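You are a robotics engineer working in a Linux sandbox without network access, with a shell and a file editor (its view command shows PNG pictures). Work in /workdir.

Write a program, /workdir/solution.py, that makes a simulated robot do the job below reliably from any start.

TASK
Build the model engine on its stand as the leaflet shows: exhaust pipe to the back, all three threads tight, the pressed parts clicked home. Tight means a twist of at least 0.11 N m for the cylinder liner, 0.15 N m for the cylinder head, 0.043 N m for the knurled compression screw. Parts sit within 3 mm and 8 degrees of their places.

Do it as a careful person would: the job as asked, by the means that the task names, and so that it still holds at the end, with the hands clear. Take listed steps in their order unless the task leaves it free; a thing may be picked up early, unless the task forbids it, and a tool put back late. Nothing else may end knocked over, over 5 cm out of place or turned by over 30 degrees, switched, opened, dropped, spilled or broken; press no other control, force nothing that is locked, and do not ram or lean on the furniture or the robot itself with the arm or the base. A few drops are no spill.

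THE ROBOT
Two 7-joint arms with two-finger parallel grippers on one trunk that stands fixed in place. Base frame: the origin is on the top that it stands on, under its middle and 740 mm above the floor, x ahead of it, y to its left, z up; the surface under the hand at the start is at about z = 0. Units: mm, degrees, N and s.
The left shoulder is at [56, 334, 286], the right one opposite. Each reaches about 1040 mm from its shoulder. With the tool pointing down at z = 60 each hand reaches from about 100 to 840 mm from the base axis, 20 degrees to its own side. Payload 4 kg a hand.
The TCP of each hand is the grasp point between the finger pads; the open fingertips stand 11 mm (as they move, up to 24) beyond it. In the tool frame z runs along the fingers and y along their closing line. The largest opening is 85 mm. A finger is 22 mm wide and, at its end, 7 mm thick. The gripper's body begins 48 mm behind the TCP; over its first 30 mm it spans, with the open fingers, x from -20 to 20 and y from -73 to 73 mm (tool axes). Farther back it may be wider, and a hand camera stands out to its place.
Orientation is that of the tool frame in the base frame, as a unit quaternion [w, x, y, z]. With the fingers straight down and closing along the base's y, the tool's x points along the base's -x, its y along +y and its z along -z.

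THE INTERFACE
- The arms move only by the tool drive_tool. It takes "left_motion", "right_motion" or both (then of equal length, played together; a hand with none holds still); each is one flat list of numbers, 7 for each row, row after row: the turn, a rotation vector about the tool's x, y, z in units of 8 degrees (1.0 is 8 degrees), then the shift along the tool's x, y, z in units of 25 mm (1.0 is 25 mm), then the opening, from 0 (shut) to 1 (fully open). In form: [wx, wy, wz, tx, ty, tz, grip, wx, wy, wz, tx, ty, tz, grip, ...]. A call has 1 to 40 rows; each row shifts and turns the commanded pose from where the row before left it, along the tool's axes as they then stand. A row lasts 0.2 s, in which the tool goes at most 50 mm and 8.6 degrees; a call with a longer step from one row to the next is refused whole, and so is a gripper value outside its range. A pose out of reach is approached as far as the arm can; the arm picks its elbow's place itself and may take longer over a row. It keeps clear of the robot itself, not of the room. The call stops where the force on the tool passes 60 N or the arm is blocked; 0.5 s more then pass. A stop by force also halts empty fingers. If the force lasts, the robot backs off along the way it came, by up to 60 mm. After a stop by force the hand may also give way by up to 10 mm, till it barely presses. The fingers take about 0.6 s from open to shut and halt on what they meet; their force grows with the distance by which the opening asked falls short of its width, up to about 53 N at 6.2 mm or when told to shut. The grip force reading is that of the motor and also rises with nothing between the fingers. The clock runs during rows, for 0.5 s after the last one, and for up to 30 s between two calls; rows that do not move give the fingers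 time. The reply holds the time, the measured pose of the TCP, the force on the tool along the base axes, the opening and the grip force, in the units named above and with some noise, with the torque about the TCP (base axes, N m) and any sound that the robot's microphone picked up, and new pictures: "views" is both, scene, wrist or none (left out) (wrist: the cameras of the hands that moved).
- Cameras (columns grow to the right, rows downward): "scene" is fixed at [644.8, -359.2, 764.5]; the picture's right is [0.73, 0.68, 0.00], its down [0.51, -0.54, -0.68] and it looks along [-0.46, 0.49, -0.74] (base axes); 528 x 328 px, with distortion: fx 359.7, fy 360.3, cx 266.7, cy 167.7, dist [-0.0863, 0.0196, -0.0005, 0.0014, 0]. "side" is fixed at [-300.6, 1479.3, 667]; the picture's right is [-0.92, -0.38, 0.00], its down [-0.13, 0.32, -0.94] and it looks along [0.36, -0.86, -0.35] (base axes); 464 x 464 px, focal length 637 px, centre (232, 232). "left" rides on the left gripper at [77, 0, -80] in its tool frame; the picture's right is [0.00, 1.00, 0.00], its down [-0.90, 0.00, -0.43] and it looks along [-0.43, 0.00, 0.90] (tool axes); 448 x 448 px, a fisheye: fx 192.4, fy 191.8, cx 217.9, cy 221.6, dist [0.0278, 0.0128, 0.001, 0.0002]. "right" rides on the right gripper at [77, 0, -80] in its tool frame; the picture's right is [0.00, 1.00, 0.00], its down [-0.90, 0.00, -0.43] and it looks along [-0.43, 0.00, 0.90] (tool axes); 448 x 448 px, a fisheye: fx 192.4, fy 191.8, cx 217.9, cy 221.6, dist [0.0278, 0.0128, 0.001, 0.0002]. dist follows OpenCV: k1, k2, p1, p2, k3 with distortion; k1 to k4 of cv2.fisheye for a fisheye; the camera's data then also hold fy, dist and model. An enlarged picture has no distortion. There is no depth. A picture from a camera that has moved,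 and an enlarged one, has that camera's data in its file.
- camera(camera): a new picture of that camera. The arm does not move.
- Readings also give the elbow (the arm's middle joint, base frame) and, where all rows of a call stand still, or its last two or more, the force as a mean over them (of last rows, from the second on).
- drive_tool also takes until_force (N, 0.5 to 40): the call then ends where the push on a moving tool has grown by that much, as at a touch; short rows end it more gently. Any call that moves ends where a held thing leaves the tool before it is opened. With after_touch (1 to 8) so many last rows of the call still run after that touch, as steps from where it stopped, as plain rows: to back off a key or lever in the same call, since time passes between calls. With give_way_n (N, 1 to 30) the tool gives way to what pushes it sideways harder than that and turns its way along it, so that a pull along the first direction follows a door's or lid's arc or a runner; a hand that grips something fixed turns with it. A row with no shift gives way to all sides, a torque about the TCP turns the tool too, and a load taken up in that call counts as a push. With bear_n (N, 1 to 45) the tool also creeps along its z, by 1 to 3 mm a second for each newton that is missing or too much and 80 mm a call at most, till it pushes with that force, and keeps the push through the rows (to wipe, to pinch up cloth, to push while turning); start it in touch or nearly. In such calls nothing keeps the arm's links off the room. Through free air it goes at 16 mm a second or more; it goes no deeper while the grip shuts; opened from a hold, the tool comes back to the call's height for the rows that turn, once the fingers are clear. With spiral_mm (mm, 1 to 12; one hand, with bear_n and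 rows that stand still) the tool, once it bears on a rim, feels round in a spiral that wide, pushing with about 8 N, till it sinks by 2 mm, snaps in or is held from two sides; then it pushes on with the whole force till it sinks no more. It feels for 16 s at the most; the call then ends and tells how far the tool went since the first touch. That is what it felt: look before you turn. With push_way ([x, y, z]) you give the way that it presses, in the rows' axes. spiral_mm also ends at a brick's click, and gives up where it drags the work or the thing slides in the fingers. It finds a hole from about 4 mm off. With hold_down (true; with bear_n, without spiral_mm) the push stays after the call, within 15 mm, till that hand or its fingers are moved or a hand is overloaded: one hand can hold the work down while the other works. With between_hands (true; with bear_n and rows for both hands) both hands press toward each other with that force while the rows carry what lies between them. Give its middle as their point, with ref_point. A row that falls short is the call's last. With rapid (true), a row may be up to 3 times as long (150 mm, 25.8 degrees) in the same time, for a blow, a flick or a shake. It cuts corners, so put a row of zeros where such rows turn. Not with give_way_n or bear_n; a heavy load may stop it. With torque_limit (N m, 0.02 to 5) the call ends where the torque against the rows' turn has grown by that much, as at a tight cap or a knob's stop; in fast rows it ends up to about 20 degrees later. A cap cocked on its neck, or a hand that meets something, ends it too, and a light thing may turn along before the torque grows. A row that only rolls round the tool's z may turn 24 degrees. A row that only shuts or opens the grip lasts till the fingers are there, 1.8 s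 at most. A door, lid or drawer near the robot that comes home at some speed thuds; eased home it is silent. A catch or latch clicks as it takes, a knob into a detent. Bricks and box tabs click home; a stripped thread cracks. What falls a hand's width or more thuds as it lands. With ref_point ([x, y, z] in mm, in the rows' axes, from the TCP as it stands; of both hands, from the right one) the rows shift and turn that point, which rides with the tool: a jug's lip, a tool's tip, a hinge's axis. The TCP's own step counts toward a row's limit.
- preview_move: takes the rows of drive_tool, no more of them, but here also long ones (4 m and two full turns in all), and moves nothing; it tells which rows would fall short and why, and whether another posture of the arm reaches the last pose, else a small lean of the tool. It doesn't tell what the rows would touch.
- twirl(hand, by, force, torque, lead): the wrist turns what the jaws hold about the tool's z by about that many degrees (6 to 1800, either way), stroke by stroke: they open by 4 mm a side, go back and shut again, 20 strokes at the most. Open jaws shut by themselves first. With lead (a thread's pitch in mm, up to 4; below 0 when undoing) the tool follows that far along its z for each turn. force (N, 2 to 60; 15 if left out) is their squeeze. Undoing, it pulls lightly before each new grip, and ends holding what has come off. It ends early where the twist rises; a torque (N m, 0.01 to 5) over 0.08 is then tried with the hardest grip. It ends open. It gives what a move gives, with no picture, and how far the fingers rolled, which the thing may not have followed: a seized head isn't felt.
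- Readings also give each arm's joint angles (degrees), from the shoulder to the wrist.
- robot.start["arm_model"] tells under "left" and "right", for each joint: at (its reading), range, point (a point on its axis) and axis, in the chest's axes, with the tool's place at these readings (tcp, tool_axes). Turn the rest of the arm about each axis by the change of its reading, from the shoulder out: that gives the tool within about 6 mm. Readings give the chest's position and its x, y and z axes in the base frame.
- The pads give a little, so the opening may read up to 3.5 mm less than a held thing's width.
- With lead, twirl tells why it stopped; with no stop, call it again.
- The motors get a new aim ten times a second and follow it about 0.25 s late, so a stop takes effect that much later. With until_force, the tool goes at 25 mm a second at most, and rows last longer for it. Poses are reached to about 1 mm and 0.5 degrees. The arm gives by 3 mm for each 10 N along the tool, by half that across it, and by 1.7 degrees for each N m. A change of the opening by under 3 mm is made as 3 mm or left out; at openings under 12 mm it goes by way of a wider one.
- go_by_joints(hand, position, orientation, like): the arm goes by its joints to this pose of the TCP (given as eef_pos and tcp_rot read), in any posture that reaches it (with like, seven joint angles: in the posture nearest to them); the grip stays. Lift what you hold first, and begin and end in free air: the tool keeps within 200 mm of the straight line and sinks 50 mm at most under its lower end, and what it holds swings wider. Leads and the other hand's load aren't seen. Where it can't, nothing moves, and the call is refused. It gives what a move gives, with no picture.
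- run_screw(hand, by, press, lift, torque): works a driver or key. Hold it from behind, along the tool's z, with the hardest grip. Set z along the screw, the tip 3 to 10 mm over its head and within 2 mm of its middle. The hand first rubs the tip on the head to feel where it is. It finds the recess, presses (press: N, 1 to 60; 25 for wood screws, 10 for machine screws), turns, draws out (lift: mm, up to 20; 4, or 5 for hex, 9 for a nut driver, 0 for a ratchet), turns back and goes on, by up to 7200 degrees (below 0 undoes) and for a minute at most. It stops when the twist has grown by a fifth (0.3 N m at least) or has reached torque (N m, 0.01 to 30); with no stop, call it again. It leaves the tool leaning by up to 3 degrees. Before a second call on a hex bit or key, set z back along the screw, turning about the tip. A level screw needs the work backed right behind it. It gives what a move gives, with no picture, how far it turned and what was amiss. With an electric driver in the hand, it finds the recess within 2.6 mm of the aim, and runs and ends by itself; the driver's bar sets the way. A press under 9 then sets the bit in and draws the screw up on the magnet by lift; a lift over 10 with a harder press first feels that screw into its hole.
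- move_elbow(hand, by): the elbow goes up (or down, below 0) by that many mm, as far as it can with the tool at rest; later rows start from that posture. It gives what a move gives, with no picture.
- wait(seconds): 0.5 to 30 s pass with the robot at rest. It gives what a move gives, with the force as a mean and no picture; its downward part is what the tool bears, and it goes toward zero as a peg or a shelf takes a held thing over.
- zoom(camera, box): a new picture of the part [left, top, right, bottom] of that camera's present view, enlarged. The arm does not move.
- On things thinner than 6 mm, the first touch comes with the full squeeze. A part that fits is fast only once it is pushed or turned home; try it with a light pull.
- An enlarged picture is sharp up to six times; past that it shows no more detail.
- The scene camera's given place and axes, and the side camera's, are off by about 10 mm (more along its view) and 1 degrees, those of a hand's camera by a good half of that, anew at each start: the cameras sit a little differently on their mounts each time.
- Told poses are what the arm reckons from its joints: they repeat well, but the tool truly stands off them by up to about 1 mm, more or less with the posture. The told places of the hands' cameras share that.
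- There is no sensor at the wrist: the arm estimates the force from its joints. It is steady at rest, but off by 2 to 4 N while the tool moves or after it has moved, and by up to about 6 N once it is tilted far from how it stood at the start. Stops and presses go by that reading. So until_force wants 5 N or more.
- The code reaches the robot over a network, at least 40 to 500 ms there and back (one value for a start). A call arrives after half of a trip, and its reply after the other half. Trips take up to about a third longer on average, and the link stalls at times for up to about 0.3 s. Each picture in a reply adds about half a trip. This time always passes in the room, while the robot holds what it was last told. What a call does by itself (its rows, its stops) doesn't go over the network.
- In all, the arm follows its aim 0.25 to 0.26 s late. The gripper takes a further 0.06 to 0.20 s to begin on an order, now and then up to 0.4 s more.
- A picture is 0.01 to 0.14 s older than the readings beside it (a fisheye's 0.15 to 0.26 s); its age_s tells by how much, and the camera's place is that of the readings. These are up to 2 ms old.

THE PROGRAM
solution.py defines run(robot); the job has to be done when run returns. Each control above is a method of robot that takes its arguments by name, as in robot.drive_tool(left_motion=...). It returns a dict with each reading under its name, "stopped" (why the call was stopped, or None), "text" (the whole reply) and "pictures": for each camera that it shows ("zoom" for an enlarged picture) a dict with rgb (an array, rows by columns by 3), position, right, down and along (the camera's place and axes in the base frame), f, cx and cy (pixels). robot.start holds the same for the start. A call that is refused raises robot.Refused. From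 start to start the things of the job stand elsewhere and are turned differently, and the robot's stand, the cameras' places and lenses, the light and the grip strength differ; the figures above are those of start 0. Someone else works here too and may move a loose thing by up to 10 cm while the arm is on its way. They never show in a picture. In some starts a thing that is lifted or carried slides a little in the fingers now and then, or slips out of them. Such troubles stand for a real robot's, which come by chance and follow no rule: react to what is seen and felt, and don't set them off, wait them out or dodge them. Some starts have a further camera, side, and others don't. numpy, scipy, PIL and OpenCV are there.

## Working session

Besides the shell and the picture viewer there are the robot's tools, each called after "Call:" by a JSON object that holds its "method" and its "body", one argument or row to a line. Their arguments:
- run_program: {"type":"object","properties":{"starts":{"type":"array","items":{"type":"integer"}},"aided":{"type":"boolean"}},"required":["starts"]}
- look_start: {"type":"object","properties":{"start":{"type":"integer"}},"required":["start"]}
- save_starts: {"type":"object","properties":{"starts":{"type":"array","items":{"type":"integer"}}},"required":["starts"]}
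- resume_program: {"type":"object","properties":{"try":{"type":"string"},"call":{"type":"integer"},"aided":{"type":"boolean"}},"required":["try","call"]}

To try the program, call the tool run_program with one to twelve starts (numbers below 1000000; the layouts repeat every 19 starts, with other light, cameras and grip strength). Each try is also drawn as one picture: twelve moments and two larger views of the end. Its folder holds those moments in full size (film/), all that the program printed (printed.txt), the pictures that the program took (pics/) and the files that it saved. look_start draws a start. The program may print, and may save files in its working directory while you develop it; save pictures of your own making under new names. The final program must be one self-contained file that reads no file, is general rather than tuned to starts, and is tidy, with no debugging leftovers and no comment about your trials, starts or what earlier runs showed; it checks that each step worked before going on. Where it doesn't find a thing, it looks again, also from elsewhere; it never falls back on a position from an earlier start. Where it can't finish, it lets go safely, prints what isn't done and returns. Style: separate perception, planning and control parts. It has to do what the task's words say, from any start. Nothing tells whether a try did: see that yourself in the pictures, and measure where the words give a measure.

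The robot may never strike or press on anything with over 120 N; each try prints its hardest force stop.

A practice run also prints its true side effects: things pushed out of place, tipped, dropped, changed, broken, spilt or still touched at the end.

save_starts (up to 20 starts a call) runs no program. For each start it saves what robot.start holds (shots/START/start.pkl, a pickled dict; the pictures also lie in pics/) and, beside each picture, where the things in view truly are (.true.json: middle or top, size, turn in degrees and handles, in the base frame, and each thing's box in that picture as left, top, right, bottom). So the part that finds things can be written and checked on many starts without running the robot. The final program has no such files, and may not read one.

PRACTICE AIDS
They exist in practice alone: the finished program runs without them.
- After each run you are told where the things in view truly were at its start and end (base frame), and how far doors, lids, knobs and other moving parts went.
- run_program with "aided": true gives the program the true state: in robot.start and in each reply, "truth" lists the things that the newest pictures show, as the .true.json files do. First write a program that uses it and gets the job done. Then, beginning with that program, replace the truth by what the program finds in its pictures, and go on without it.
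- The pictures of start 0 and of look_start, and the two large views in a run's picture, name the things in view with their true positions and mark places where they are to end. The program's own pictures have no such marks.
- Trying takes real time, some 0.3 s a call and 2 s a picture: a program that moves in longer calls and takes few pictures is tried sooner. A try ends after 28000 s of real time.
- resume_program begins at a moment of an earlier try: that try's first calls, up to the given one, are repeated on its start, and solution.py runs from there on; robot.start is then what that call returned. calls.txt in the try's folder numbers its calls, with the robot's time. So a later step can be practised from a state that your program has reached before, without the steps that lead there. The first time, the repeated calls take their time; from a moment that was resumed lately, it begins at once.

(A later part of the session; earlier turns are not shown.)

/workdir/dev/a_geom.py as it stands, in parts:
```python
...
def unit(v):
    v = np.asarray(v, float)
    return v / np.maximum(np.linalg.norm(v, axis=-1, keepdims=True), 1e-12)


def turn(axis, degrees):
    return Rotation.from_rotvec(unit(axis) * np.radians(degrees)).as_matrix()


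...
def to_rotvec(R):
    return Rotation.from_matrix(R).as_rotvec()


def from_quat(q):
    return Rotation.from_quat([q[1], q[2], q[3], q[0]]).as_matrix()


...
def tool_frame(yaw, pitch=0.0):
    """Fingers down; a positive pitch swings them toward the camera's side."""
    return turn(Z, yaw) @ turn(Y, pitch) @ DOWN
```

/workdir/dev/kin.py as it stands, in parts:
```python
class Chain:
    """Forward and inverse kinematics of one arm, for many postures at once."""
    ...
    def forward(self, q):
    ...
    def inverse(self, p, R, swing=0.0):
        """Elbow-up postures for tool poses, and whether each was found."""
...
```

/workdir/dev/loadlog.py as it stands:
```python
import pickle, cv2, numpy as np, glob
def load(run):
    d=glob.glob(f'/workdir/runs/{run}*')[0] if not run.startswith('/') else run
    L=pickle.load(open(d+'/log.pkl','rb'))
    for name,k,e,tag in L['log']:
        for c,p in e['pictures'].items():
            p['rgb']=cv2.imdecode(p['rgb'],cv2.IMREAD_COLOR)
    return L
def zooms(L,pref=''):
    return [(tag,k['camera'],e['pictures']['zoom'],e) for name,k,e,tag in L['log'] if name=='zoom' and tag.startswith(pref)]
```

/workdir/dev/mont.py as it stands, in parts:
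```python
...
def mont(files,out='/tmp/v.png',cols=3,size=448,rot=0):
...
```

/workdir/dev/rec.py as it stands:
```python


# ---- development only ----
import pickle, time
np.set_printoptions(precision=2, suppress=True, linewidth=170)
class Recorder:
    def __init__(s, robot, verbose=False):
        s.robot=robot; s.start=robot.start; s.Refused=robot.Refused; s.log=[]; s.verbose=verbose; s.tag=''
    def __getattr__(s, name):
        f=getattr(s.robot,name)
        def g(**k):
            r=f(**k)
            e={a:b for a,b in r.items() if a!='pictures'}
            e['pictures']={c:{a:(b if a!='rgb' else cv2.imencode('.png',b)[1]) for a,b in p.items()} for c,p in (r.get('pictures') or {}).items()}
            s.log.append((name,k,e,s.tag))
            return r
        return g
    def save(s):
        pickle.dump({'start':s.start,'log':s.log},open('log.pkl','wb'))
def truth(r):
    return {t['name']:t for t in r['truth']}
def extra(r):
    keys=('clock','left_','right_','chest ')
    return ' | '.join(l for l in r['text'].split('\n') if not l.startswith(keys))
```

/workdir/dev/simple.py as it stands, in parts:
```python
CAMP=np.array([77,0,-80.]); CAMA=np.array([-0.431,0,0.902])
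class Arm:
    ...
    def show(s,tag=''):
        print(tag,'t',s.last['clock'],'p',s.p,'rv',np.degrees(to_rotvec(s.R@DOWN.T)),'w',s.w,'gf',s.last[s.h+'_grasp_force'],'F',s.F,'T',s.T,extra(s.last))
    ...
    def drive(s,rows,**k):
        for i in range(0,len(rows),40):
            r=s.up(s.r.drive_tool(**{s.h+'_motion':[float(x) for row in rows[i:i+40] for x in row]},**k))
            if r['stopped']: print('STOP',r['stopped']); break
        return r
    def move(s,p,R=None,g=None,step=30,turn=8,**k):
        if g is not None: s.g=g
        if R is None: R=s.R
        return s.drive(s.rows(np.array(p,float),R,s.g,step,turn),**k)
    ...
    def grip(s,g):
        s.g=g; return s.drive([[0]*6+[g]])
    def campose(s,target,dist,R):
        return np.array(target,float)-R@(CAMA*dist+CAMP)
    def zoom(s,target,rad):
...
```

View /tmp/v.png

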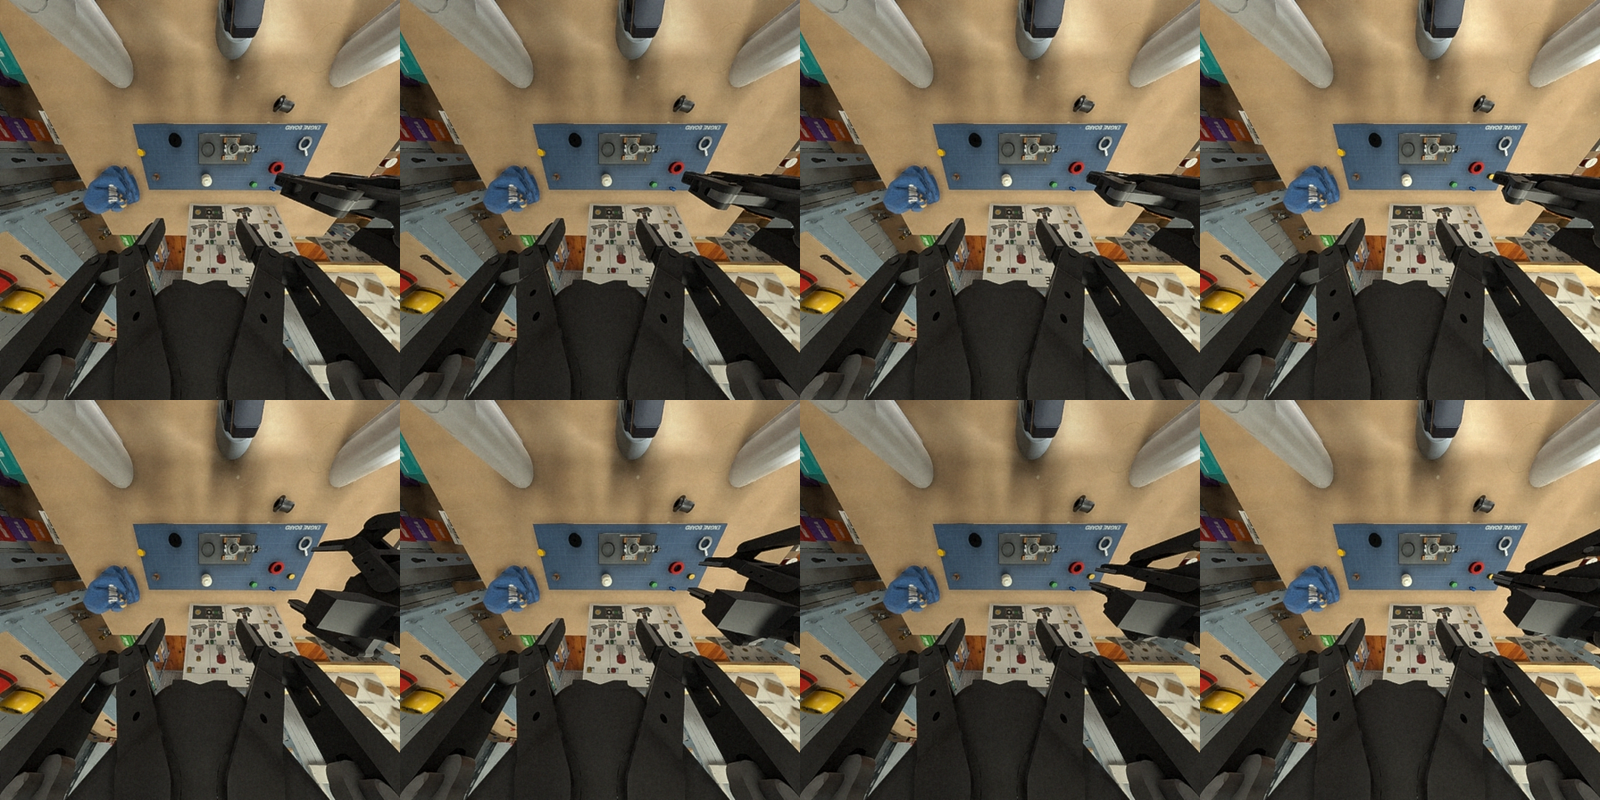

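```bash
cd /workdir; cat > dev/space.py <<'EOF'


CAMERA_AT = np.array([77.0, 0.0, -80.0])
CAMERA_AXES = np.array([[0, -0.9026, -0.4305], [1, 0, 0], [0, -0.4305, 0.9026]])
FULL_OPENING = 85.0


def fingertip(width):
    """How far the fingertips stand beyond the TCP at this opening."""
    return min(24.0, 11.0 + np.sqrt(57.2 ** 2 - (width / 2 - 4.9) ** 2) - 43.1)


def hand_spheres(width):
    """Rows of x, y, z, radius in the tool frame that cover the hand and its camera."""
    tip, half = fingertip(width), width / 2
    rows = []
    for side in (-1, 1):
        for z in np.arange(tip - 0.5, tip - 38, -6.0):
            for x in (-10.5, -5, 0, 5, 10.5):
                rows += [(x, side * (half + y), z, 0.5) for y in (0.5, 7.0 + max(0, tip - z - 20) / 3)]
        for x in (-6, 6):
            rows += [(x, side * (half + 10), tip - 42, 9), (x, side * (half + 19), tip - 46, 9)]
            for t in (0.0, 0.33, 0.66, 1.0):
                rows.append((x * 1.7, side * (half + 8 + t * (5 - half)), (tip - 45) * (1 - t) - 72 * t, 10))
                rows.append((x, side * (half + 22), (tip - 50) * (1 - t) - 78 * t, 10))
    rows += [(x, y, -58, 10) for x in (-10, 10) for y in (-22, 0, 22)]
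    rows += [(0, 0, -100, 39), (0, 0, -125, 42), (0, 0, -155, 47)]
    rows += [(x, y, z, 18) for x, z in ((55, -105), (78, -88), (85, -105)) for y in (-10, 10)]
    return np.array(rows, float)


def arm_spheres(points):
    """Spheres along the upper arm, forearm and wrist, from joint points (..., 7, 3)."""
    t = np.linspace(0, 1, 7)[:, None]
    links = [points[..., None, a, :] * (1 - t) + points[..., None, b, :] * t for a, b in ((1, 3), (3, 5), (5, 6))]
    return np.concatenate(links, axis=-2)


ARM_RADIUS = 52.0


class Box:
    def __init__(self, centre, size, rot=None):
        self.centre, self.half = np.array(centre, float), np.array(size, float) / 2
        self.rot = np.eye(3) if rot is None else rot

    def distance(self, points):
        d = np.abs((points - self.centre) @ self.rot) - self.half
        return np.linalg.norm(np.maximum(d, 0), axis=-1) + np.minimum(d.max(axis=-1), 0)


class Cylinder:
    def __init__(self, start, end, radius):
        start, end = np.array(start, float), np.array(end, float)
        self.centre, self.axis = (start + end) / 2, unit(end - start)
        self.half, self.radius = np.linalg.norm(end - start) / 2, radius

    def distance(self, points):
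        v = points - self.centre
        along = v @ self.axis
        a = np.abs(along) - self.half
        r = np.sqrt(np.maximum(np.sum(v * v, axis=-1) - along ** 2, 0)) - self.radius
        return np.hypot(np.maximum(a, 0), np.maximum(r, 0)) + np.minimum(np.maximum(a, r), 0)


def distance_to(solids, points):
    nearest = np.full(points.shape[:-1], 1e3)
    for solid in solids:
        nearest = np.minimum(nearest, solid.distance(points))
    return nearest
EOF
cat > /tmp/t.py <<'EOF'
def path_rows(A,q1):
    q0=A.q.copy()
    n=2
    while True:
        qs=q0+np.linspace(0,1,n+1)[:,None]*(q1-q0)
        p,R,_,_=A.c.forward(qs)
        dp=np.linalg.norm(np.diff(p,axis=0),axis=1).max(); dr=np.degrees(np.linalg.norm(to_rotvec(R[:-1].transpose(0,2,1)@R[1:]),axis=1)).max()
        if dp<45 and dr<8.2: break
        n+=1
    return [list(np.degrees(to_rotvec(R[i].T@R[i+1]))/8)+list(R[i].T@(p[i+1]-p[i])/25)+[A.g] for i in range(n)],p
def goq(A,q1):
    rows,p=path_rows(A,np.array(q1,float)); t=A.last['clock']
    A.drive(rows); print('goq',len(rows),'minz',p[:,2].min().round(),'dq',A.q-q1,'dp',A.p-p[-1],extra(A.last)[:200])
def go(A,p,R,zs=200):
    p=np.array(p,float)
    hi=np.array([p[0],p[1],max(p[2],zs)])
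    q,f=A.c.inverse(np.array([hi,p]),np.array([R,R]))
    if not(f.all() and (q>A.c.low+1).all() and (q<A.c.high-1).all()): print('no ik',p,q); return False
    if A.p[2]<zs: A.move([A.p[0],A.p[1],zs])
    goq(A,q[0])
    A.move(p,R); return True
PARK=np.array([0,-15,0,80,0,100,90.])
def run(robot):
    robot=Recorder(robot)
    try: main(robot)
    finally: robot.save()
def main(robot):
    T=truth(robot.start)
    L=Arm(robot,'left');Rr=Arm(robot,'right')
    c=np.array(T['engine crankcase']['centre'])
    goq(L,PARK); goq(Rr,PARK)
    for yaw in (0,90):
        go(L,[330,200,250],tool_frame(yaw))
        R=tool_frame(90,-115)
        tg=np.array([330,200,310.])
        go(Rr,Rr.campose(tg,300,R),R)
        for g in (1,0.5,0.25):
            L.grip(g); L.show('L%d'%yaw)
            robot.tag='grip%d_%g'%(yaw,g); Rr.zoom(tg,125)
    L.grip(1)
    goq(Rr,PARK)
    for A in (L,Rr):
        sg=1 if A is Rr else -1
        for yaw,pitch in ((0,25),(sg*90,25),(-sg*90,10),(180,10),(0,-20),(sg*60,-10),(sg*150,0),(-sg*60,-35)):
            R=tool_frame(yaw,pitch); tg=c+[0,5,10]
            if go(A,A.campose(tg,230,R),R):
                robot.tag='stand_%s_%d_%d'%(A.h,yaw,pitch)
                A.zoom(tg,120); A.zoom(tg+[0,30,10],50)
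        p0=A.p.copy()
        for d in ([0.3,0,0],[0.3,0,0],[0.3,0,0],[0,0.5,0],[0,0.5,0],[0,0,-1],[-1,0,0],[0,-1,0]):
            p=A.p.copy(); A.move(p+d); print(d,A.p-p)
        goq(A,PARK)
EOF
cat dev/a_geom.py dev/kin.py dev/rec.py dev/simple.py /tmp/t.py > solution.py
```

```text
(no output)
```

Call:
{"method": "run_program", "body": {
  "starts": [3],
  "aided": true
}}

```text
start 3: the program crashed; ended at 12 s after 6 calls; force stops 0; side effects: none; picture: runs/005_start3/film.png
truly, at the start (base frame, mm): exhaust ring middle [265.0, 287.0, 21.0], turned -55.0 degrees; finned jacket middle [337.0, 206.0, 26.0], turned -77.0 degrees; fuel tank middle [383.0, -63.0, 45.0], turned 1.0 degrees; cylinder liner middle [152.0, 173.0, 16.0], turned 154.0 degrees; contra piston middle [370.0, 280.0, 23.0], turned -90.0 degrees; cylinder head middle [247.0, -175.0, 27.0], turned -64.0 degrees; knurled compression screw middle [375.0, -270.0, 29.0], turned -90.0 degrees; intake venturi middle [423.0, 223.0, 23.0], turned 154.0 degrees; air filter middle [404.0, 136.0, 27.0], turned 10.0 degrees; tank cap middle [285.0, -308.0, 22.0], turned 99.0 degrees; engine crankcase middle [275.0, 10.0, 59.0], turned -90.0 degrees; engine board middle [315.0, 10.0, 15.0], turned -90.0 degrees; model engine leaflet middle [608.0, 69.0, 133.0], turned -91.0 degrees
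truly, at the end (base frame, mm): exhaust ring middle [265.0, 287.0, 21.0], turned -55.0 degrees; finned jacket middle [337.0, 206.0, 26.0], turned -77.0 degrees; fuel tank middle [383.0, -63.0, 45.0], turned 1.0 degrees; cylinder liner middle [152.0, 173.0, 16.0], turned 154.0 degrees; contra piston middle [370.0, 280.0, 23.0], turned -90.0 degrees; cylinder head middle [247.0, -175.0, 27.0], turned -64.0 degrees; knurled compression screw middle [375.0, -270.0, 29.0], turned -90.0 degrees; intake venturi middle [423.0, 223.0, 23.0], turned 154.0 degrees; air filter middle [404.0, 136.0, 27.0], turned 10.0 degrees; tank cap middle [285.0, -308.0, 22.0], turned 99.0 degrees; engine crankcase middle [275.0, 10.0, 59.0], turned -90.0 degrees; engine board middle [315.0, 10.0, 15.0], turned -90.0 degrees; model engine leaflet middle [608.0, 69.0, 133.0], turned -91.0 degrees
goq 12 minz 369.0 dq [-23.5  -0.6 -13.   -0.3  -6.3   0.3   8.4] dp [-0.25  0.35  0.54] left joints allow a turn about the tool's z of: [90.0, -310.0]
goq 12 minz 334.0 dq [ 2.8 -0.2  1.7  0.1  0.5 -0.1 -1. ] dp [0.11 0.62 0.24] right joints allow a turn about the tool's z of: [310.0, -130.0]
goq 12 minz 250.0 dq [-26.83   1.36 -28.5   -0.59   2.1    0.13  -2.44] dp [-2.3 -0.4 -1.3] left joints allow a turn about the tool's z of: [20.0, -330.0]
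no ik [330.    49.36 182.05] [[ 19.92  80.33   0.   123.56 -97.43 120.76  26.29]
 [ 19.92  82.97   0.   121.48 -97.09 120.83  26.94]]
L0 t 11.9 p [330.5 200.7 249.7] rv [-0.23 -0.11 -0.11] w 85.3 gf 0.0 F [0.3 1.7 0.5] T [-0.14  0.03  0.25] left joints allow a turn about the tool's z of: [20.0, -330.0]
Traceback (most recent call last):
  File "solution.py", line 240, in run
    try: main(robot)
         ~~~~^^^^^^^
  File "solution.py", line 254, in main
    robot.tag='grip%d_%g'%(yaw,g); Rr.zoom(tg,125)
                                   ~~~~~~~^^^^^^^^
  File "solution.py", line 214, in zoom
    r=s.r.zoom(camera=s.h,box=[int(round(min(448,max(0,x)))) for x in (u-h,w-h,u+h,w+h)])
  File "solution.py", line 150, in g
    r=f(**k)
Refused: the box must be [left, top, right, bottom]
```

```bash
cd /workdir; cut -c1-260 runs/005_start3/printed.txt | sed 's/[a-z]* joints allow.*//' | head -30; cd dev;  python3 -c "
from loadlog import *; from mont import mont
L=load('005'); z=zooms(L,'grip'); print([a[0] for a in z]); mont([a[2]['rgb'] for a in z],cols=3,size=448)"
```

```text
goq 12 minz 369.0 dq [-23.5  -0.6 -13.   -0.3  -6.3   0.3   8.4] dp [-0.25  0.35  0.54] 
goq 12 minz 334.0 dq [ 2.8 -0.2  1.7  0.1  0.5 -0.1 -1. ] dp [0.11 0.62 0.24] 
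goq 12 minz 250.0 dq [-26.83   1.36 -28.5   -0.59   2.1    0.13  -2.44] dp [-2.3 -0.4 -1.3] 
no ik [330.    49.36 182.05] [[ 19.92  80.33   0.   123.56 -97.43 120.76  26.29]
 [ 19.92  82.97   0.   121.48 -97.09 120.83  26.94]]
L0 t 11.9 p [330.5 200.7 249.7] rv [-0.23 -0.11 -0.11] w 85.3 gf 0.0 F [0.3 1.7 0.5] T [-0.14  0.03  0.25] 
Traceback (most recent call last):
  File "solution.py", line 240, in run
    try: main(robot)
         ~~~~^^^^^^^
  File "solution.py", line 254, in main
    robot.tag='grip%d_%g'%(yaw,g); Rr.zoom(tg,125)
                                   ~~~~~~~^^^^^^^^
  File "solution.py", line 214, in zoom
    r=s.r.zoom(camera=s.h,box=[int(round(min(448,max(0,x)))) for x in (u-h,w-h,u+h,w+h)])
  File "solution.py", line 150, in g
    r=f(**k)
Refused: the box must be [left, top, right, bottom]
[]Traceback (most recent call last):
    fh = fp.fileno()
         ^^^^^^^^^
AttributeError: '_idat' object has no attribute 'fileno'

During handling of the above exception, another exception occurred:

Traceback (most recent call last):
  File "<string>", line 3, in <module>
    L=load('005'); z=zooms(L,'grip'); print([a[0] for a in z]); mont([a[2]['rgb'] for a in z],cols=3,size=448)
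                                                                ~~~~^^^^^^^^^^^^^^^^^^^^^^^^^^^^^^^^^^^^^^^^^^
  File "/workdir/dev/mont.py", line 12, in mont
    im.save(out)
    ~~~~~~~^^^^^
ValueError: cannot write empty image
```

View /tmp/v.png

```bash
cd /workdir; python3 - <<'EOF'
s=open('/tmp/t.py').read()
a=s.index("    for yaw in (0,90):"); b=s.index("    L.grip(1)\n")
s=s[:a]+'''    for roll in (0,90):
        go(L,[380,0,210],tool_frame(-70,-90)@turn(Z,roll))
        R=tool_frame(40,0)
        tg=L.p-L.R[:,2]*55
        go(Rr,Rr.campose(tg,330,R),R)
        for g in (1,0.5,0.25):
            L.grip(g); L.show('L%d'%roll)
            robot.tag='grip%d_%g'%(roll,g); Rr.zoom(tg,125)
'''+s[b:]
s=s.replace("    goq(Rr,PARK)\n    for A","    goq(Rr,PARK); go(L,[380,100,260],tool_frame(-70,-90)@turn(Z,90))\n    for A")
s=s.replace("'dq',A.q-q1,","'q',A.q,'delb',np.linalg.norm(A.c.forward(np.array([q1]))[2][0,3]-A.last[A.h+'_elbow']).round(),")
open('/tmp/t.py','w').write(s)
s=open('dev/rec.py').read()
s=s.replace("if not l.startswith(keys))","if not l.startswith(keys) and 'joints allow' not in l)")
open('dev/rec.py','w').write(s)
EOF
cat dev/a_geom.py dev/kin.py dev/rec.py dev/simple.py /tmp/t.py > solution.py
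```

```text
(no output)
```

Call:
{"method": "run_program", "body": {
  "starts": [3],
  "aided": true
}}

```text
start 3: the program crashed; ended at 8 s after 4 calls; force stops 0; side effects: none; picture: runs/006_start3/film.png
truly, at the start (base frame, mm): exhaust ring middle [265.0, 287.0, 21.0], turned -55.0 degrees; finned jacket middle [337.0, 206.0, 26.0], turned -77.0 degrees; fuel tank middle [383.0, -63.0, 45.0], turned 1.0 degrees; cylinder liner middle [152.0, 173.0, 16.0], turned 154.0 degrees; contra piston middle [370.0, 280.0, 23.0], turned -90.0 degrees; cylinder head middle [247.0, -175.0, 27.0], turned -64.0 degrees; knurled compression screw middle [375.0, -270.0, 29.0], turned -90.0 degrees; intake venturi middle [423.0, 223.0, 23.0], turned 154.0 degrees; air filter middle [404.0, 136.0, 27.0], turned 10.0 degrees; tank cap middle [285.0, -308.0, 22.0], turned 99.0 degrees; engine crankcase middle [275.0, 10.0, 59.0], turned -90.0 degrees; engine board middle [315.0, 10.0, 15.0], turned -90.0 degrees; model engine leaflet middle [608.0, 69.0, 133.0], turned -91.0 degrees
truly, at the end (base frame, mm): exhaust ring middle [265.0, 287.0, 21.0], turned -55.0 degrees; finned jacket middle [337.0, 206.0, 26.0], turned -77.0 degrees; fuel tank middle [383.0, -63.0, 45.0], turned 1.0 degrees; cylinder liner middle [152.0, 173.0, 16.0], turned 154.0 degrees; contra piston middle [370.0, 280.0, 23.0], turned -90.0 degrees; cylinder head middle [247.0, -175.0, 27.0], turned -64.0 degrees; knurled compression screw middle [375.0, -270.0, 29.0], turned -90.0 degrees; intake venturi middle [423.0, 223.0, 23.0], turned 154.0 degrees; air filter middle [404.0, 136.0, 27.0], turned 10.0 degrees; tank cap middle [285.0, -308.0, 22.0], turned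 99.0 degrees
goq 12 minz 369.0 q [-23.5 -15.6 -13.   79.7  -6.3 100.3  98.4] delb 47.0 dp [-0.25  0.35  0.54] 
goq 12 minz 334.0 q [  2.8 -15.2   1.7  80.1   0.5  99.9  89. ] delb 6.0 dp [0.11 0.62 0.24] 
no ik [380.   0. 210.] [[  10.12   61.89    0.    147.39 -116.87  104.22   25.88]
 [  10.12   61.89    0.    147.39 -116.87  104.22   25.88]]
no ik [251.33 286.96 797.61] [[ 72.64  32.25   0.    13.51  -0.   133.19 147.38]
 [ 72.64  32.25   0.    13.51  -0.   133.19 147.38]]
L0 t 7.5 p [315.8 328.4 526.1] rv [-11.87 -12.    89.5 ] w 85.3 gf 0.0 F [0.1 0.6 1. ] T [-0.06 -0.04  0.07] 
Traceback (most recent call last):
  File "solution.py", line 240, in run
    try: main(robot)
         ~~~~^^^^^^^
  File "solution.py", line 254, in main
    robot.tag='grip%d_%g'%(roll,g); Rr.zoom(tg,125)
                                    ~~~~~~~^^^^^^^^
  File "solution.py", line 214, in zoom
    r=s.r.zoom(camera=s.h,box=[int(round(min(448,max(0,x)))) for x in (u-h,w-h,u+h,w+h)])
  File "solution.py", line 150, in g
    r=f(**k)
Refused: the box must be [left, top, right, bottom]
```

```bash
cd /workdir; cut -c1-200 runs/006_start3/printed.txt | head -24; cd dev;  python3 -c "
from loadlog import *; from mont import mont
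L=load('006'); z=zooms(L,'grip'); print([a[0] for a in z]); mont([a[2]['rgb'] for a in z],cols=3,size=448)"
```

```text
goq 12 minz 369.0 q [-23.5 -15.6 -13.   79.7  -6.3 100.3  98.4] delb 47.0 dp [-0.25  0.35  0.54] 
goq 12 minz 334.0 q [  2.8 -15.2   1.7  80.1   0.5  99.9  89. ] delb 6.0 dp [0.11 0.62 0.24] 
no ik [380.   0. 210.] [[  10.12   61.89    0.    147.39 -116.87  104.22   25.88]
 [  10.12   61.89    0.    147.39 -116.87  104.22   25.88]]
no ik [251.33 286.96 797.61] [[ 72.64  32.25   0.    13.51  -0.   133.19 147.38]
 [ 72.64  32.25   0.    13.51  -0.   133.19 147.38]]
L0 t 7.5 p [315.8 328.4 526.1] rv [-11.87 -12.    89.5 ] w 85.3 gf 0.0 F [0.1 0.6 1. ] T [-0.06 -0.04  0.07] 
Traceback (most recent call last):
  File "solution.py", line 240, in run
    try: main(robot)
         ~~~~^^^^^^^
  File "solution.py", line 254, in main
    robot.tag='grip%d_%g'%(roll,g); Rr.zoom(tg,125)
                                    ~~~~~~~^^^^^^^^
  File "solution.py", line 214, in zoom
    r=s.r.zoom(camera=s.h,box=[int(round(min(448,max(0,x)))) for x in (u-h,w-h,u+h,w+h)])
  File "solution.py", line 150, in g
    r=f(**k)
[]Traceback (most recent call last):
    fh = fp.fileno()
         ^^^^^^^^^
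AttributeError: '_idat' object has no attribute 'fileno'

During handling of the above exception, another exception occurred:

Traceback (most recent call last):
  File "<string>", line 3, in <module>
    L=load('006'); z=zooms(L,'grip'); print([a[0] for a in z]); mont([a[2]['rgb'] for a in z],cols=3,size=448)
                                                                ~~~~^^^^^^^^^^^^^^^^^^^^^^^^^^^^^^^^^^^^^^^^^^
  File "/workdir/dev/mont.py", line 12, in mont
    im.save(out)
    ~~~~~~~^^^^^
ValueError: cannot write empty image
```

View /tmp/v.png

```bash
cd /workdir; sed -i 's/go(L,\[380,0,210\],tool_frame(-70,-90)/go(L,[380,-100,210],tool_frame(-75,-90)/; s/R=tool_frame(40,0)/R=tool_frame(60,10)/; s/go(L,\[380,100,260\],tool_frame(-70,-90)@turn(Z,90))/go(L,[380,-100,280],tool_frame(-75,-90)@turn(Z,90))/' /tmp/t.py; cat dev/a_geom.py dev/kin.py dev/rec.py dev/simple.py > /tmp/k.py; cat >> /tmp/k.py <<'EOF'
d=pickle.load(open('shots/3/start.pkl','rb'))
L=Chain(d,'left');Rr=Chain(d,'right')
for roll in (0,90):
    R=tool_frame(-75,-90)@turn(Z,roll);p=np.array([380,-100,210.])
    print(L.inverse(p[None],R[None]))
    tg=p-R[:,2]*55; R=tool_frame(60,10); p=tg-R@(CAMA*330+CAMP); print(p,Rr.inverse(p[None],R[None]))
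EOF
python3 /tmp/k.py;  cat dev/a_geom.py dev/kin.py dev/rec.py dev/simple.py /tmp/t.py > solution.py
```

```text
(array([[  28.46,   57.22,    0.  ,  137.65, -132.52,  100.17,   10.91]]), array([ True]))
[352.54 -69.77 435.68] (array([[  43.67,   18.51,    0.  ,   61.32,    2.97,  109.75, -162.88]]), array([ True]))
(array([[  28.45,   57.21,    0.  ,  137.64, -132.51,  100.16,  100.9 ]]), array([ True]))
[352.54 -69.77 435.68] (array([[  43.67,   18.51,    0.  ,   61.32,    2.97,  109.75, -162.88]]), array([ True]))
```

Call:
{"method": "run_program", "body": {
  "starts": [3],
  "aided": true
}}

```text
start 3: the program ran to its end; ended at 206 s after 117 calls; force stops 0; side effects: none; picture: runs/007_start3/film.png
truly, at the start (base frame, mm): exhaust ring middle [265.0, 287.0, 21.0], turned -55.0 degrees; finned jacket middle [337.0, 206.0, 26.0], turned -77.0 degrees; fuel tank middle [383.0, -63.0, 45.0], turned 1.0 degrees; cylinder liner middle [152.0, 173.0, 16.0], turned 154.0 degrees; contra piston middle [370.0, 280.0, 23.0], turned -90.0 degrees; cylinder head middle [247.0, -175.0, 27.0], turned -64.0 degrees; knurled compression screw middle [375.0, -270.0, 29.0], turned -90.0 degrees; intake venturi middle [423.0, 223.0, 23.0], turned 154.0 degrees; air filter middle [404.0, 136.0, 27.0], turned 10.0 degrees; tank cap middle [285.0, -308.0, 22.0], turned 99.0 degrees; engine crankcase middle [275.0, 10.0, 59.0], turned -90.0 degrees; engine board middle [315.0, 10.0, 15.0], turned -90.0 degrees; model engine leaflet middle [608.0, 69.0, 133.0], turned -91.0 degrees
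truly, at the end (base frame, mm): exhaust ring middle [265.0, 287.0, 21.0], turned -55.0 degrees; finned jacket middle [337.0, 206.0, 26.0], turned -77.0 degrees; fuel tank middle [383.0, -63.0, 45.0], turned 1.0 degrees; cylinder liner middle [152.0, 173.0, 16.0], turned 154.0 degrees; contra piston middle [370.0, 280.0, 23.0], turned -90.0 degrees; cylinder head middle [247.0, -175.0, 27.0], turned -64.0 degrees; knurled compression screw middle [375.0, -270.0, 29.0], turned -90.0 degrees; intake venturi middle [423.0, 223.0, 23.0], turned 154.0 degrees; air filter middle [404.0, 136.0, 27.0], turned 10.0 degrees; tank cap middle [285.0, -308.0, 22.0], turned 99.0 degrees
[-0.3  0.2 -3. ] T [-0.35 -0.22 -0.16] 
goq 26 minz 435.0 q [  3.5 -15.1   2.3  80.1   0.6 100.   89.1] delb 6.0 dp [ 0.11  0.22 -0.26] 
goq 2 minz 210.0 q [  24.1   43.    -6.4  139.8 -134.3   88.3   94.8] delb 22.0 dp [-1.1 -0.2 -0.3] 
goq 22 minz 199.0 q [ 41.   32.    2.7  89.1 -17.4  79.3 147.9] delb 6.0 dp [ 0.29 -0.8  -0.4 ] 
goq 35 minz 194.0 q [ 103.5   60.3   85.3   83.2  -36.5   98.5 -110.3] delb 266.0 dp [ 0.3  -0.49 -1.1 ] 
goq 26 minz 148.0 q [ 77.5  12.8  32.8 116.8 -19.4  46.4  57.1] delb 44.0 dp [ 0.1   0.76 -0.5 ] 
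goq 12 minz 194.0 q [109.4  20.9  61.  114.2 -13.5  49.7 -43. ] delb 114.0 dp [ 0.04 -0.1   0.5 ] 
goq 23 minz 182.0 q [ 97.4  10.8  18.6 120.8  22.1  46.9  86.3] delb 22.0 dp [-0.11  0.1   1.3 ] 
goq 37 minz 193.0 q [ 123.7   17.    86.1  125.7  -28.9   46.8 -140.7] delb 125.0 dp [ 0.46 -0.34 -0.6 ] 
goq 12 minz 182.0 q [ 87.3  21.4  46.8 108.  -17.9  58.7 -62.7] delb 91.0 dp [ 0.03 -1.07 -0.1 ] 
goq 21 minz 193.0 q [87.1 41.2 10.5 77.3 15.6 89.  38.3] delb 27.0 dp [0.62 0.51 0.4 ] 
[0.3, 0, 0] [ 0.  -0.3  0.5]
[0.3, 0, 0] [ 0.9 -0.6 -0.1]
[0.3, 0, 0] [-0.1  0.1  0. ]
[0, 0.5, 0] [0. 0. 0.]
[0, 0.5, 0] [ 0.5  0.7 -0.1]
[0, 0, -1] [-0.1  0.   0.1]
[-1, 0, 0] [-1.6  0.  -0.8]
[0, -1, 0] [ 0.2  0.  -0.1]
goq 15 minz 159.0 q [ 41.2 -18.   21.6  80.4  11.7 101.5  74.3] delb 84.0 dp [ 0.05 -1.35  0.84] 
goq 13 minz 200.0 q [ 29.3  36.5 -21.4  84.2  -5.9  78.2 133.1] delb 56.0 dp [ 0.39 -1.7  -2.  ] 
goq 35 minz 188.0 q [  96.6   49.7   60.3   76.6  -22.8   92.6 -128.4] delb 169.0 dp [0.   0.69 0.2 ] 
goq 25 minz 169.0 q [ 59.7  15.    8.1 111.8 -11.6  45.9  45.9] delb 12.0 dp [ 0.6  -0.16 -0.6 ] 
goq 12 minz 197.0 q [ 89.4  18.4  31.9 109.4  -1.3  49.5 -58.6] delb 56.0 dp [ 0.54 -0.4  -0.2 ] 
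goq 22 minz 194.0 q [ 78.7  14.8  -4.4 115.3  27.4  50.6  79.5] delb 7.0 dp [-0.11  0.2  -0.5 ] 
no ik [253.04 -23.04 190.68] [[  57.2     8.77    0.    120.05   -0.74   41.19 -176.66]
 [  57.2     9.72    0.    121.06   -0.77   39.25 -176.62]]
goq 26 minz 196.0 q [ 81.7  22.5  36.8 103.7 -15.3  59.  -69.3] delb 75.0 dp [ 0.83  0.57 -0.6 ] 
goq 21 minz 193.0 q [83.2 44.9  2.4 69.6 19.4 93.7 35.7] delb 6.0 dp [-0.28  0.09 -0.5 ] 
[0.3, 0, 0] [0.  0.  0.3]
[0.3, 0, 0] [ 1.  -0.5 -0.4]
[0.3, 0, 0] [-0.1  0.   0.2]
[0, 0.5, 0] [0.3 0.8 0.3]
[0, 0.5, 0] [ 0.   0.  -0.1]
[0, 0, -1] [ 0.3  0.2 -1.4]
[-1, 0, 0] [-1.2  0.8 -0.2]
[0, -1, 0] [-0.3 -1.1 -0.1]
goq 16 minz 160.0 q [ 31.8 -17.2  16.8  80.7   9.2 101.   77.5] delb 64.0 dp [-2.49  0.52  0.24]
```

```bash
cd /workdir; cut -c1-200 runs/007_start3/printed.txt | head -20; cd dev;  python3 -c "
from loadlog import *; from mont import mont
L=load('007'); z=zooms(L,'grip'); print([a[0] for a in z]); mont([a[2]['rgb'] for a in z],cols=3,size=448)" 2>&1 | tail -1
```

```text
goq 12 minz 369.0 q [-23.5 -15.6 -13.   79.7  -6.3 100.3  98.4] delb 47.0 dp [-0.25  0.35  0.54] 
goq 12 minz 334.0 q [  2.9 -15.1   1.9  80.    0.4 100.   89.3] delb 6.0 dp [0.21 0.22 0.44] 
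goq 29 minz 210.0 q [   7.1   63.3  -28.4  137.3 -132.    81.2   28.5] delb 142.0 dp [-2.6 -0.2 -1.6] 
goq 26 minz 436.0 q [  35.3   19.7  -13.8   60.5    7.1  110.5 -166.9] delb 22.0 dp [ 0.71 -0.01 -1.68] 
L0 t 22.6 p [ 380.2 -100.3  210.6] rv [-58.06 -75.75 -58.06] w 85.3 gf 0.1 F [ 0.5  0.3 -0.9] T [ 0.   -0.3  -0.12] 
L0 t 25.2 p [ 380.2 -100.3  210.5] rv [-58.06 -75.75 -58.06] w 42.8 gf 0.0 F [ 0.3  0.1 -1.1] T [-0.01 -0.31 -0.08] 
L0 t 27.2 p [ 380.2 -100.3  210.5] rv [-58.18 -75.73 -58.05] w 20.7 gf 0.0 F [ 0.4  0.2 -0.9] T [ 0.01 -0.31 -0.11] 
goq 12 minz 198.0 q [  24.2   57.8   -5.2  137.3 -131.6   96.9  104.2] delb 27.0 dp [ 0.5  0.6 -0.8] 
goq 2 minz 435.0 q [  35.    19.2  -13.9   61.     6.8  110.  -166.7] delb 21.0 dp [0.03 0.54 0.01] 
L90 t 36.0 p [ 380.2 -100.6  209.4] rv [  15.66 -119.47 -119.3 ] w 85.3 gf 0.0 F [-0.3  0.2 -2.9] T [-0.34 -0.21 -0.15] 
L90 t 38.0 p [ 380.2 -100.6  209.4] rv [  15.66 -119.47 -119.3 ] w 42.5 gf 0.1 F [-0.3  0.3 -3. ] T [-0.35 -0.22 -0.15] 
L90 t 40.0 p [ 380.2 -100.6  209.3] rv [  15.66 -119.47 -119.3 ] w 21.8 gf 0.0 F [-0.3  0.2 -3. ] T [-0.35 -0.22 -0.16] 
goq 26 minz 435.0 q [  3.5 -15.1   2.3  80.1   0.6 100.   89.1] delb 6.0 dp [ 0.11  0.22 -0.26] 
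goq 2 minz 210.0 q [  24.1   43.    -6.4  139.8 -134.3   88.3   94.8] delb 22.0 dp [-1.1 -0.2 -0.3] 
goq 22 minz 199.0 q [ 41.   32.    2.7  89.1 -17.4  79.3 147.9] delb 6.0 dp [ 0.29 -0.8  -0.4 ] 
goq 35 minz 194.0 q [ 103.5   60.3   85.3   83.2  -36.5   98.5 -110.3] delb 266.0 dp [ 0.3  -0.49 -1.1 ] 
goq 26 minz 148.0 q [ 77.5  12.8  32.8 116.8 -19.4  46.4  57.1] delb 44.0 dp [ 0.1   0.76 -0.5 ] 
goq 12 minz 194.0 q [109.4  20.9  61.  114.2 -13.5  49.7 -43. ] delb 114.0 dp [ 0.04 -0.1   0.5 ] 
goq 23 minz 182.0 q [ 97.4  10.8  18.6 120.8  22.1  46.9  86.3] delb 22.0 dp [-0.11  0.1   1.3 ] 
goq 37 minz 193.0 q [ 123.7   17.    86.1  125.7  -28.9   46.8 -140.7] delb 125.0 dp [ 0.46 -0.34 -0.6 ] 
['grip0_1', 'grip0_0.5', 'grip0_0.25', 'grip90_1', 'grip90_0.5', 'grip90_0.25']
```

View /tmp/v.png

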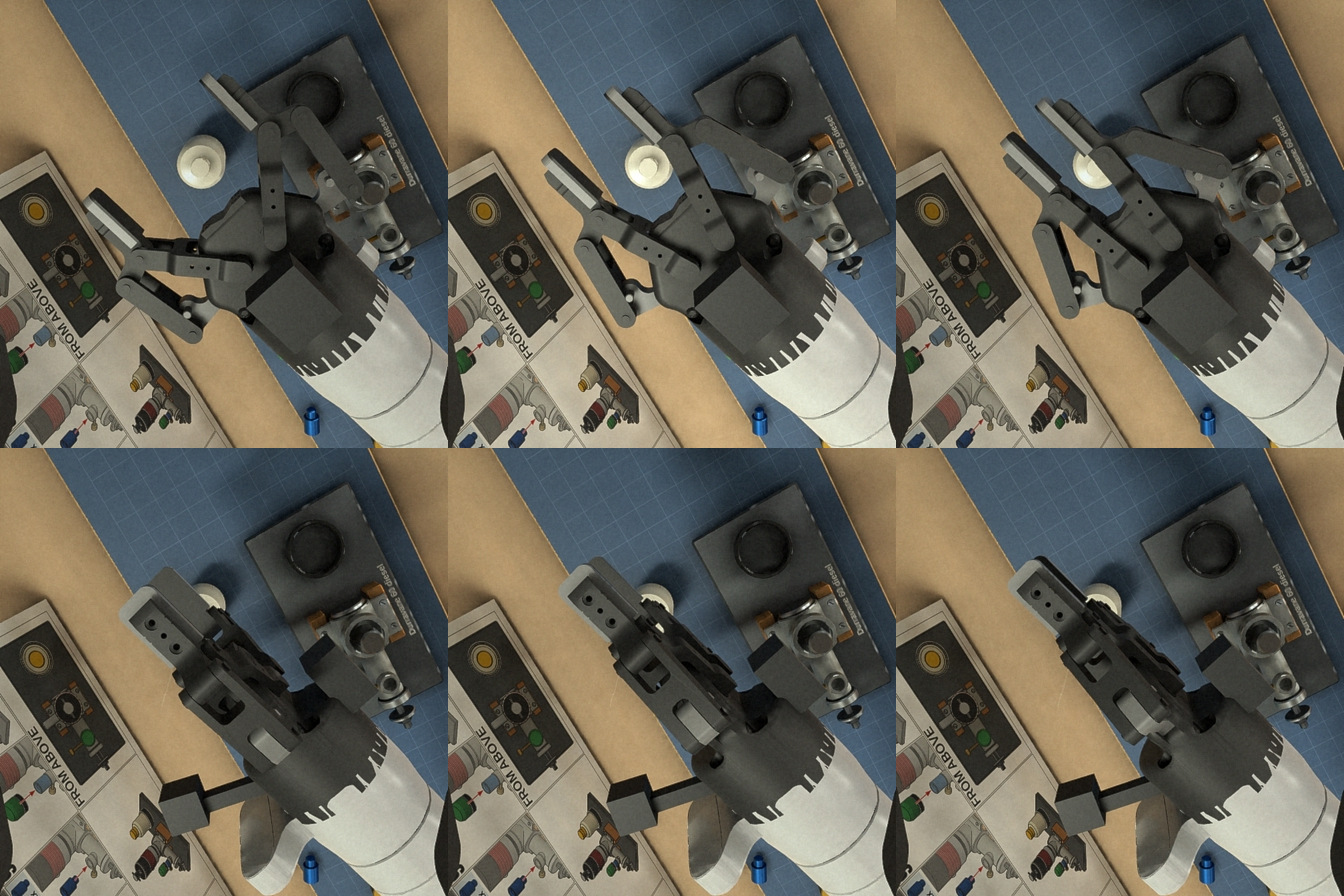

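```bash
cd /workdir/dev; cat > loadlog.py <<'EOF'
import pickle, cv2, numpy as np, glob
def load(run):
    d=sorted(glob.glob(f'/workdir/runs/{run}*'))[0] if not run.startswith('/') else run
    L=pickle.load(open(d+'/log.pkl','rb'))
    last=L['start']
    for name,k,e,tag in L['log']:
        if 'left_eef_pos' in e: last=e
        else: e['state']=last
        for c,p in e['pictures'].items():
            p['rgb']=cv2.imdecode(p['rgb'],cv2.IMREAD_COLOR)
    return L
def zooms(L,pref=''):
    return [(tag,k['camera'],e['pictures']['zoom'],e['state']) for name,k,e,tag in L['log'] if name=='zoom' and tag.startswith(pref)]
def proj(p,P):
    d=np.asarray(P,float)-p['position']; z=d@p['along']
    return np.stack([p['cx']+p['f']*(d@p['right'])/z,p['cy']+p['f']*(d@p['down'])/z],-1),z
EOF
python3 - <<'EOF'
from loadlog import *; from mont import mont
for f in ('a_geom','kin','space'): exec(open(f+'.py').read())
L=load('007')
np.set_printoptions(precision=4,suppress=True,linewidth=150)
for tag,h,p,e in zooms(L)[4::2]:
    R=from_quat(np.array(e[h+'_tcp_rot'])); C=np.array([p['right'],p['down'],p['along']]).T
    print('%-22s'%tag,(R.T@(p['position']-e[h+'_eef_pos'])).round(2),np.degrees(to_rotvec(CAMERA_AXES.T@R.T@C)).round(2))
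ims=[]
for tag,h,p,e in zooms(L,'grip'):
    if '0.5' in tag: continue
    R=from_quat(e['left_tcp_rot']); S=hand_spheres(e['left_width'])
    uv,z=proj(p,S[:,:3]@R.T+e['left_eef_pos']); im=cv2.resize(p['rgb'],None,fx=1.5,fy=1.5)
    for (u,v),zz,r in zip(uv,z,S[:,3]): cv2.circle(im,(int(u*1.5),int(v*1.5)),int(max(1,1.5*r*p['f']/zz)),(255,255,0),1)
    ims.append(im)
mont(ims,cols=2,size=672)
EOF
```

```text
grip90_0.5             [ 76.89  -0.56 -80.49] [0.11 0.05 0.02]
stand_left_0_25        [ 77.27   0.24 -79.52] [-0.04 -0.06  0.02]
stand_left_-90_25      [ 76.71  -0.2  -79.91] [-0.01  0.02  0.03]
stand_left_90_10       [ 76.77   0.58 -79.51] [ 0.09 -0.03  0.05]
stand_left_180_10      [ 76.59  -0.14 -79.3 ] [-0.05  0.09 -0.  ]
stand_left_0_-20       [ 77.07   0.32 -79.94] [ 0.12 -0.1  -0.  ]
stand_left_-60_-10     [ 77.22  -0.29 -79.63] [-0.07 -0.12  0.03]
stand_left_-150_0      [ 77.22   0.07 -80.26] [0.02 0.07 0.02]
stand_left_60_-35      [ 77.3    0.17 -80.17] [ 0.09 -0.02 -0.  ]
stand_right_0_25       [ 76.52  -0.26 -80.45] [ 0.04 -0.05  0.04]
stand_right_90_25      [ 77.61  -0.86 -80.1 ] [ 0.07  0.03 -0.01]
stand_right_-90_10     [ 76.86   0.11 -80.61] [-0.04 -0.08  0.06]
stand_right_180_10     [ 77.45   0.46 -80.52] [-0.05 -0.02 -0.  ]
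stand_right_0_-20      [ 76.42  -0.28 -80.57] [ 0.07 -0.08  0.01]
stand_right_150_0      [ 77.36   0.49 -80.73] [ 0.05 -0.03  0.01]
stand_right_-60_-35    [ 76.2    0.08 -79.92] [ 0.04 -0.04 -0.1 ]
```

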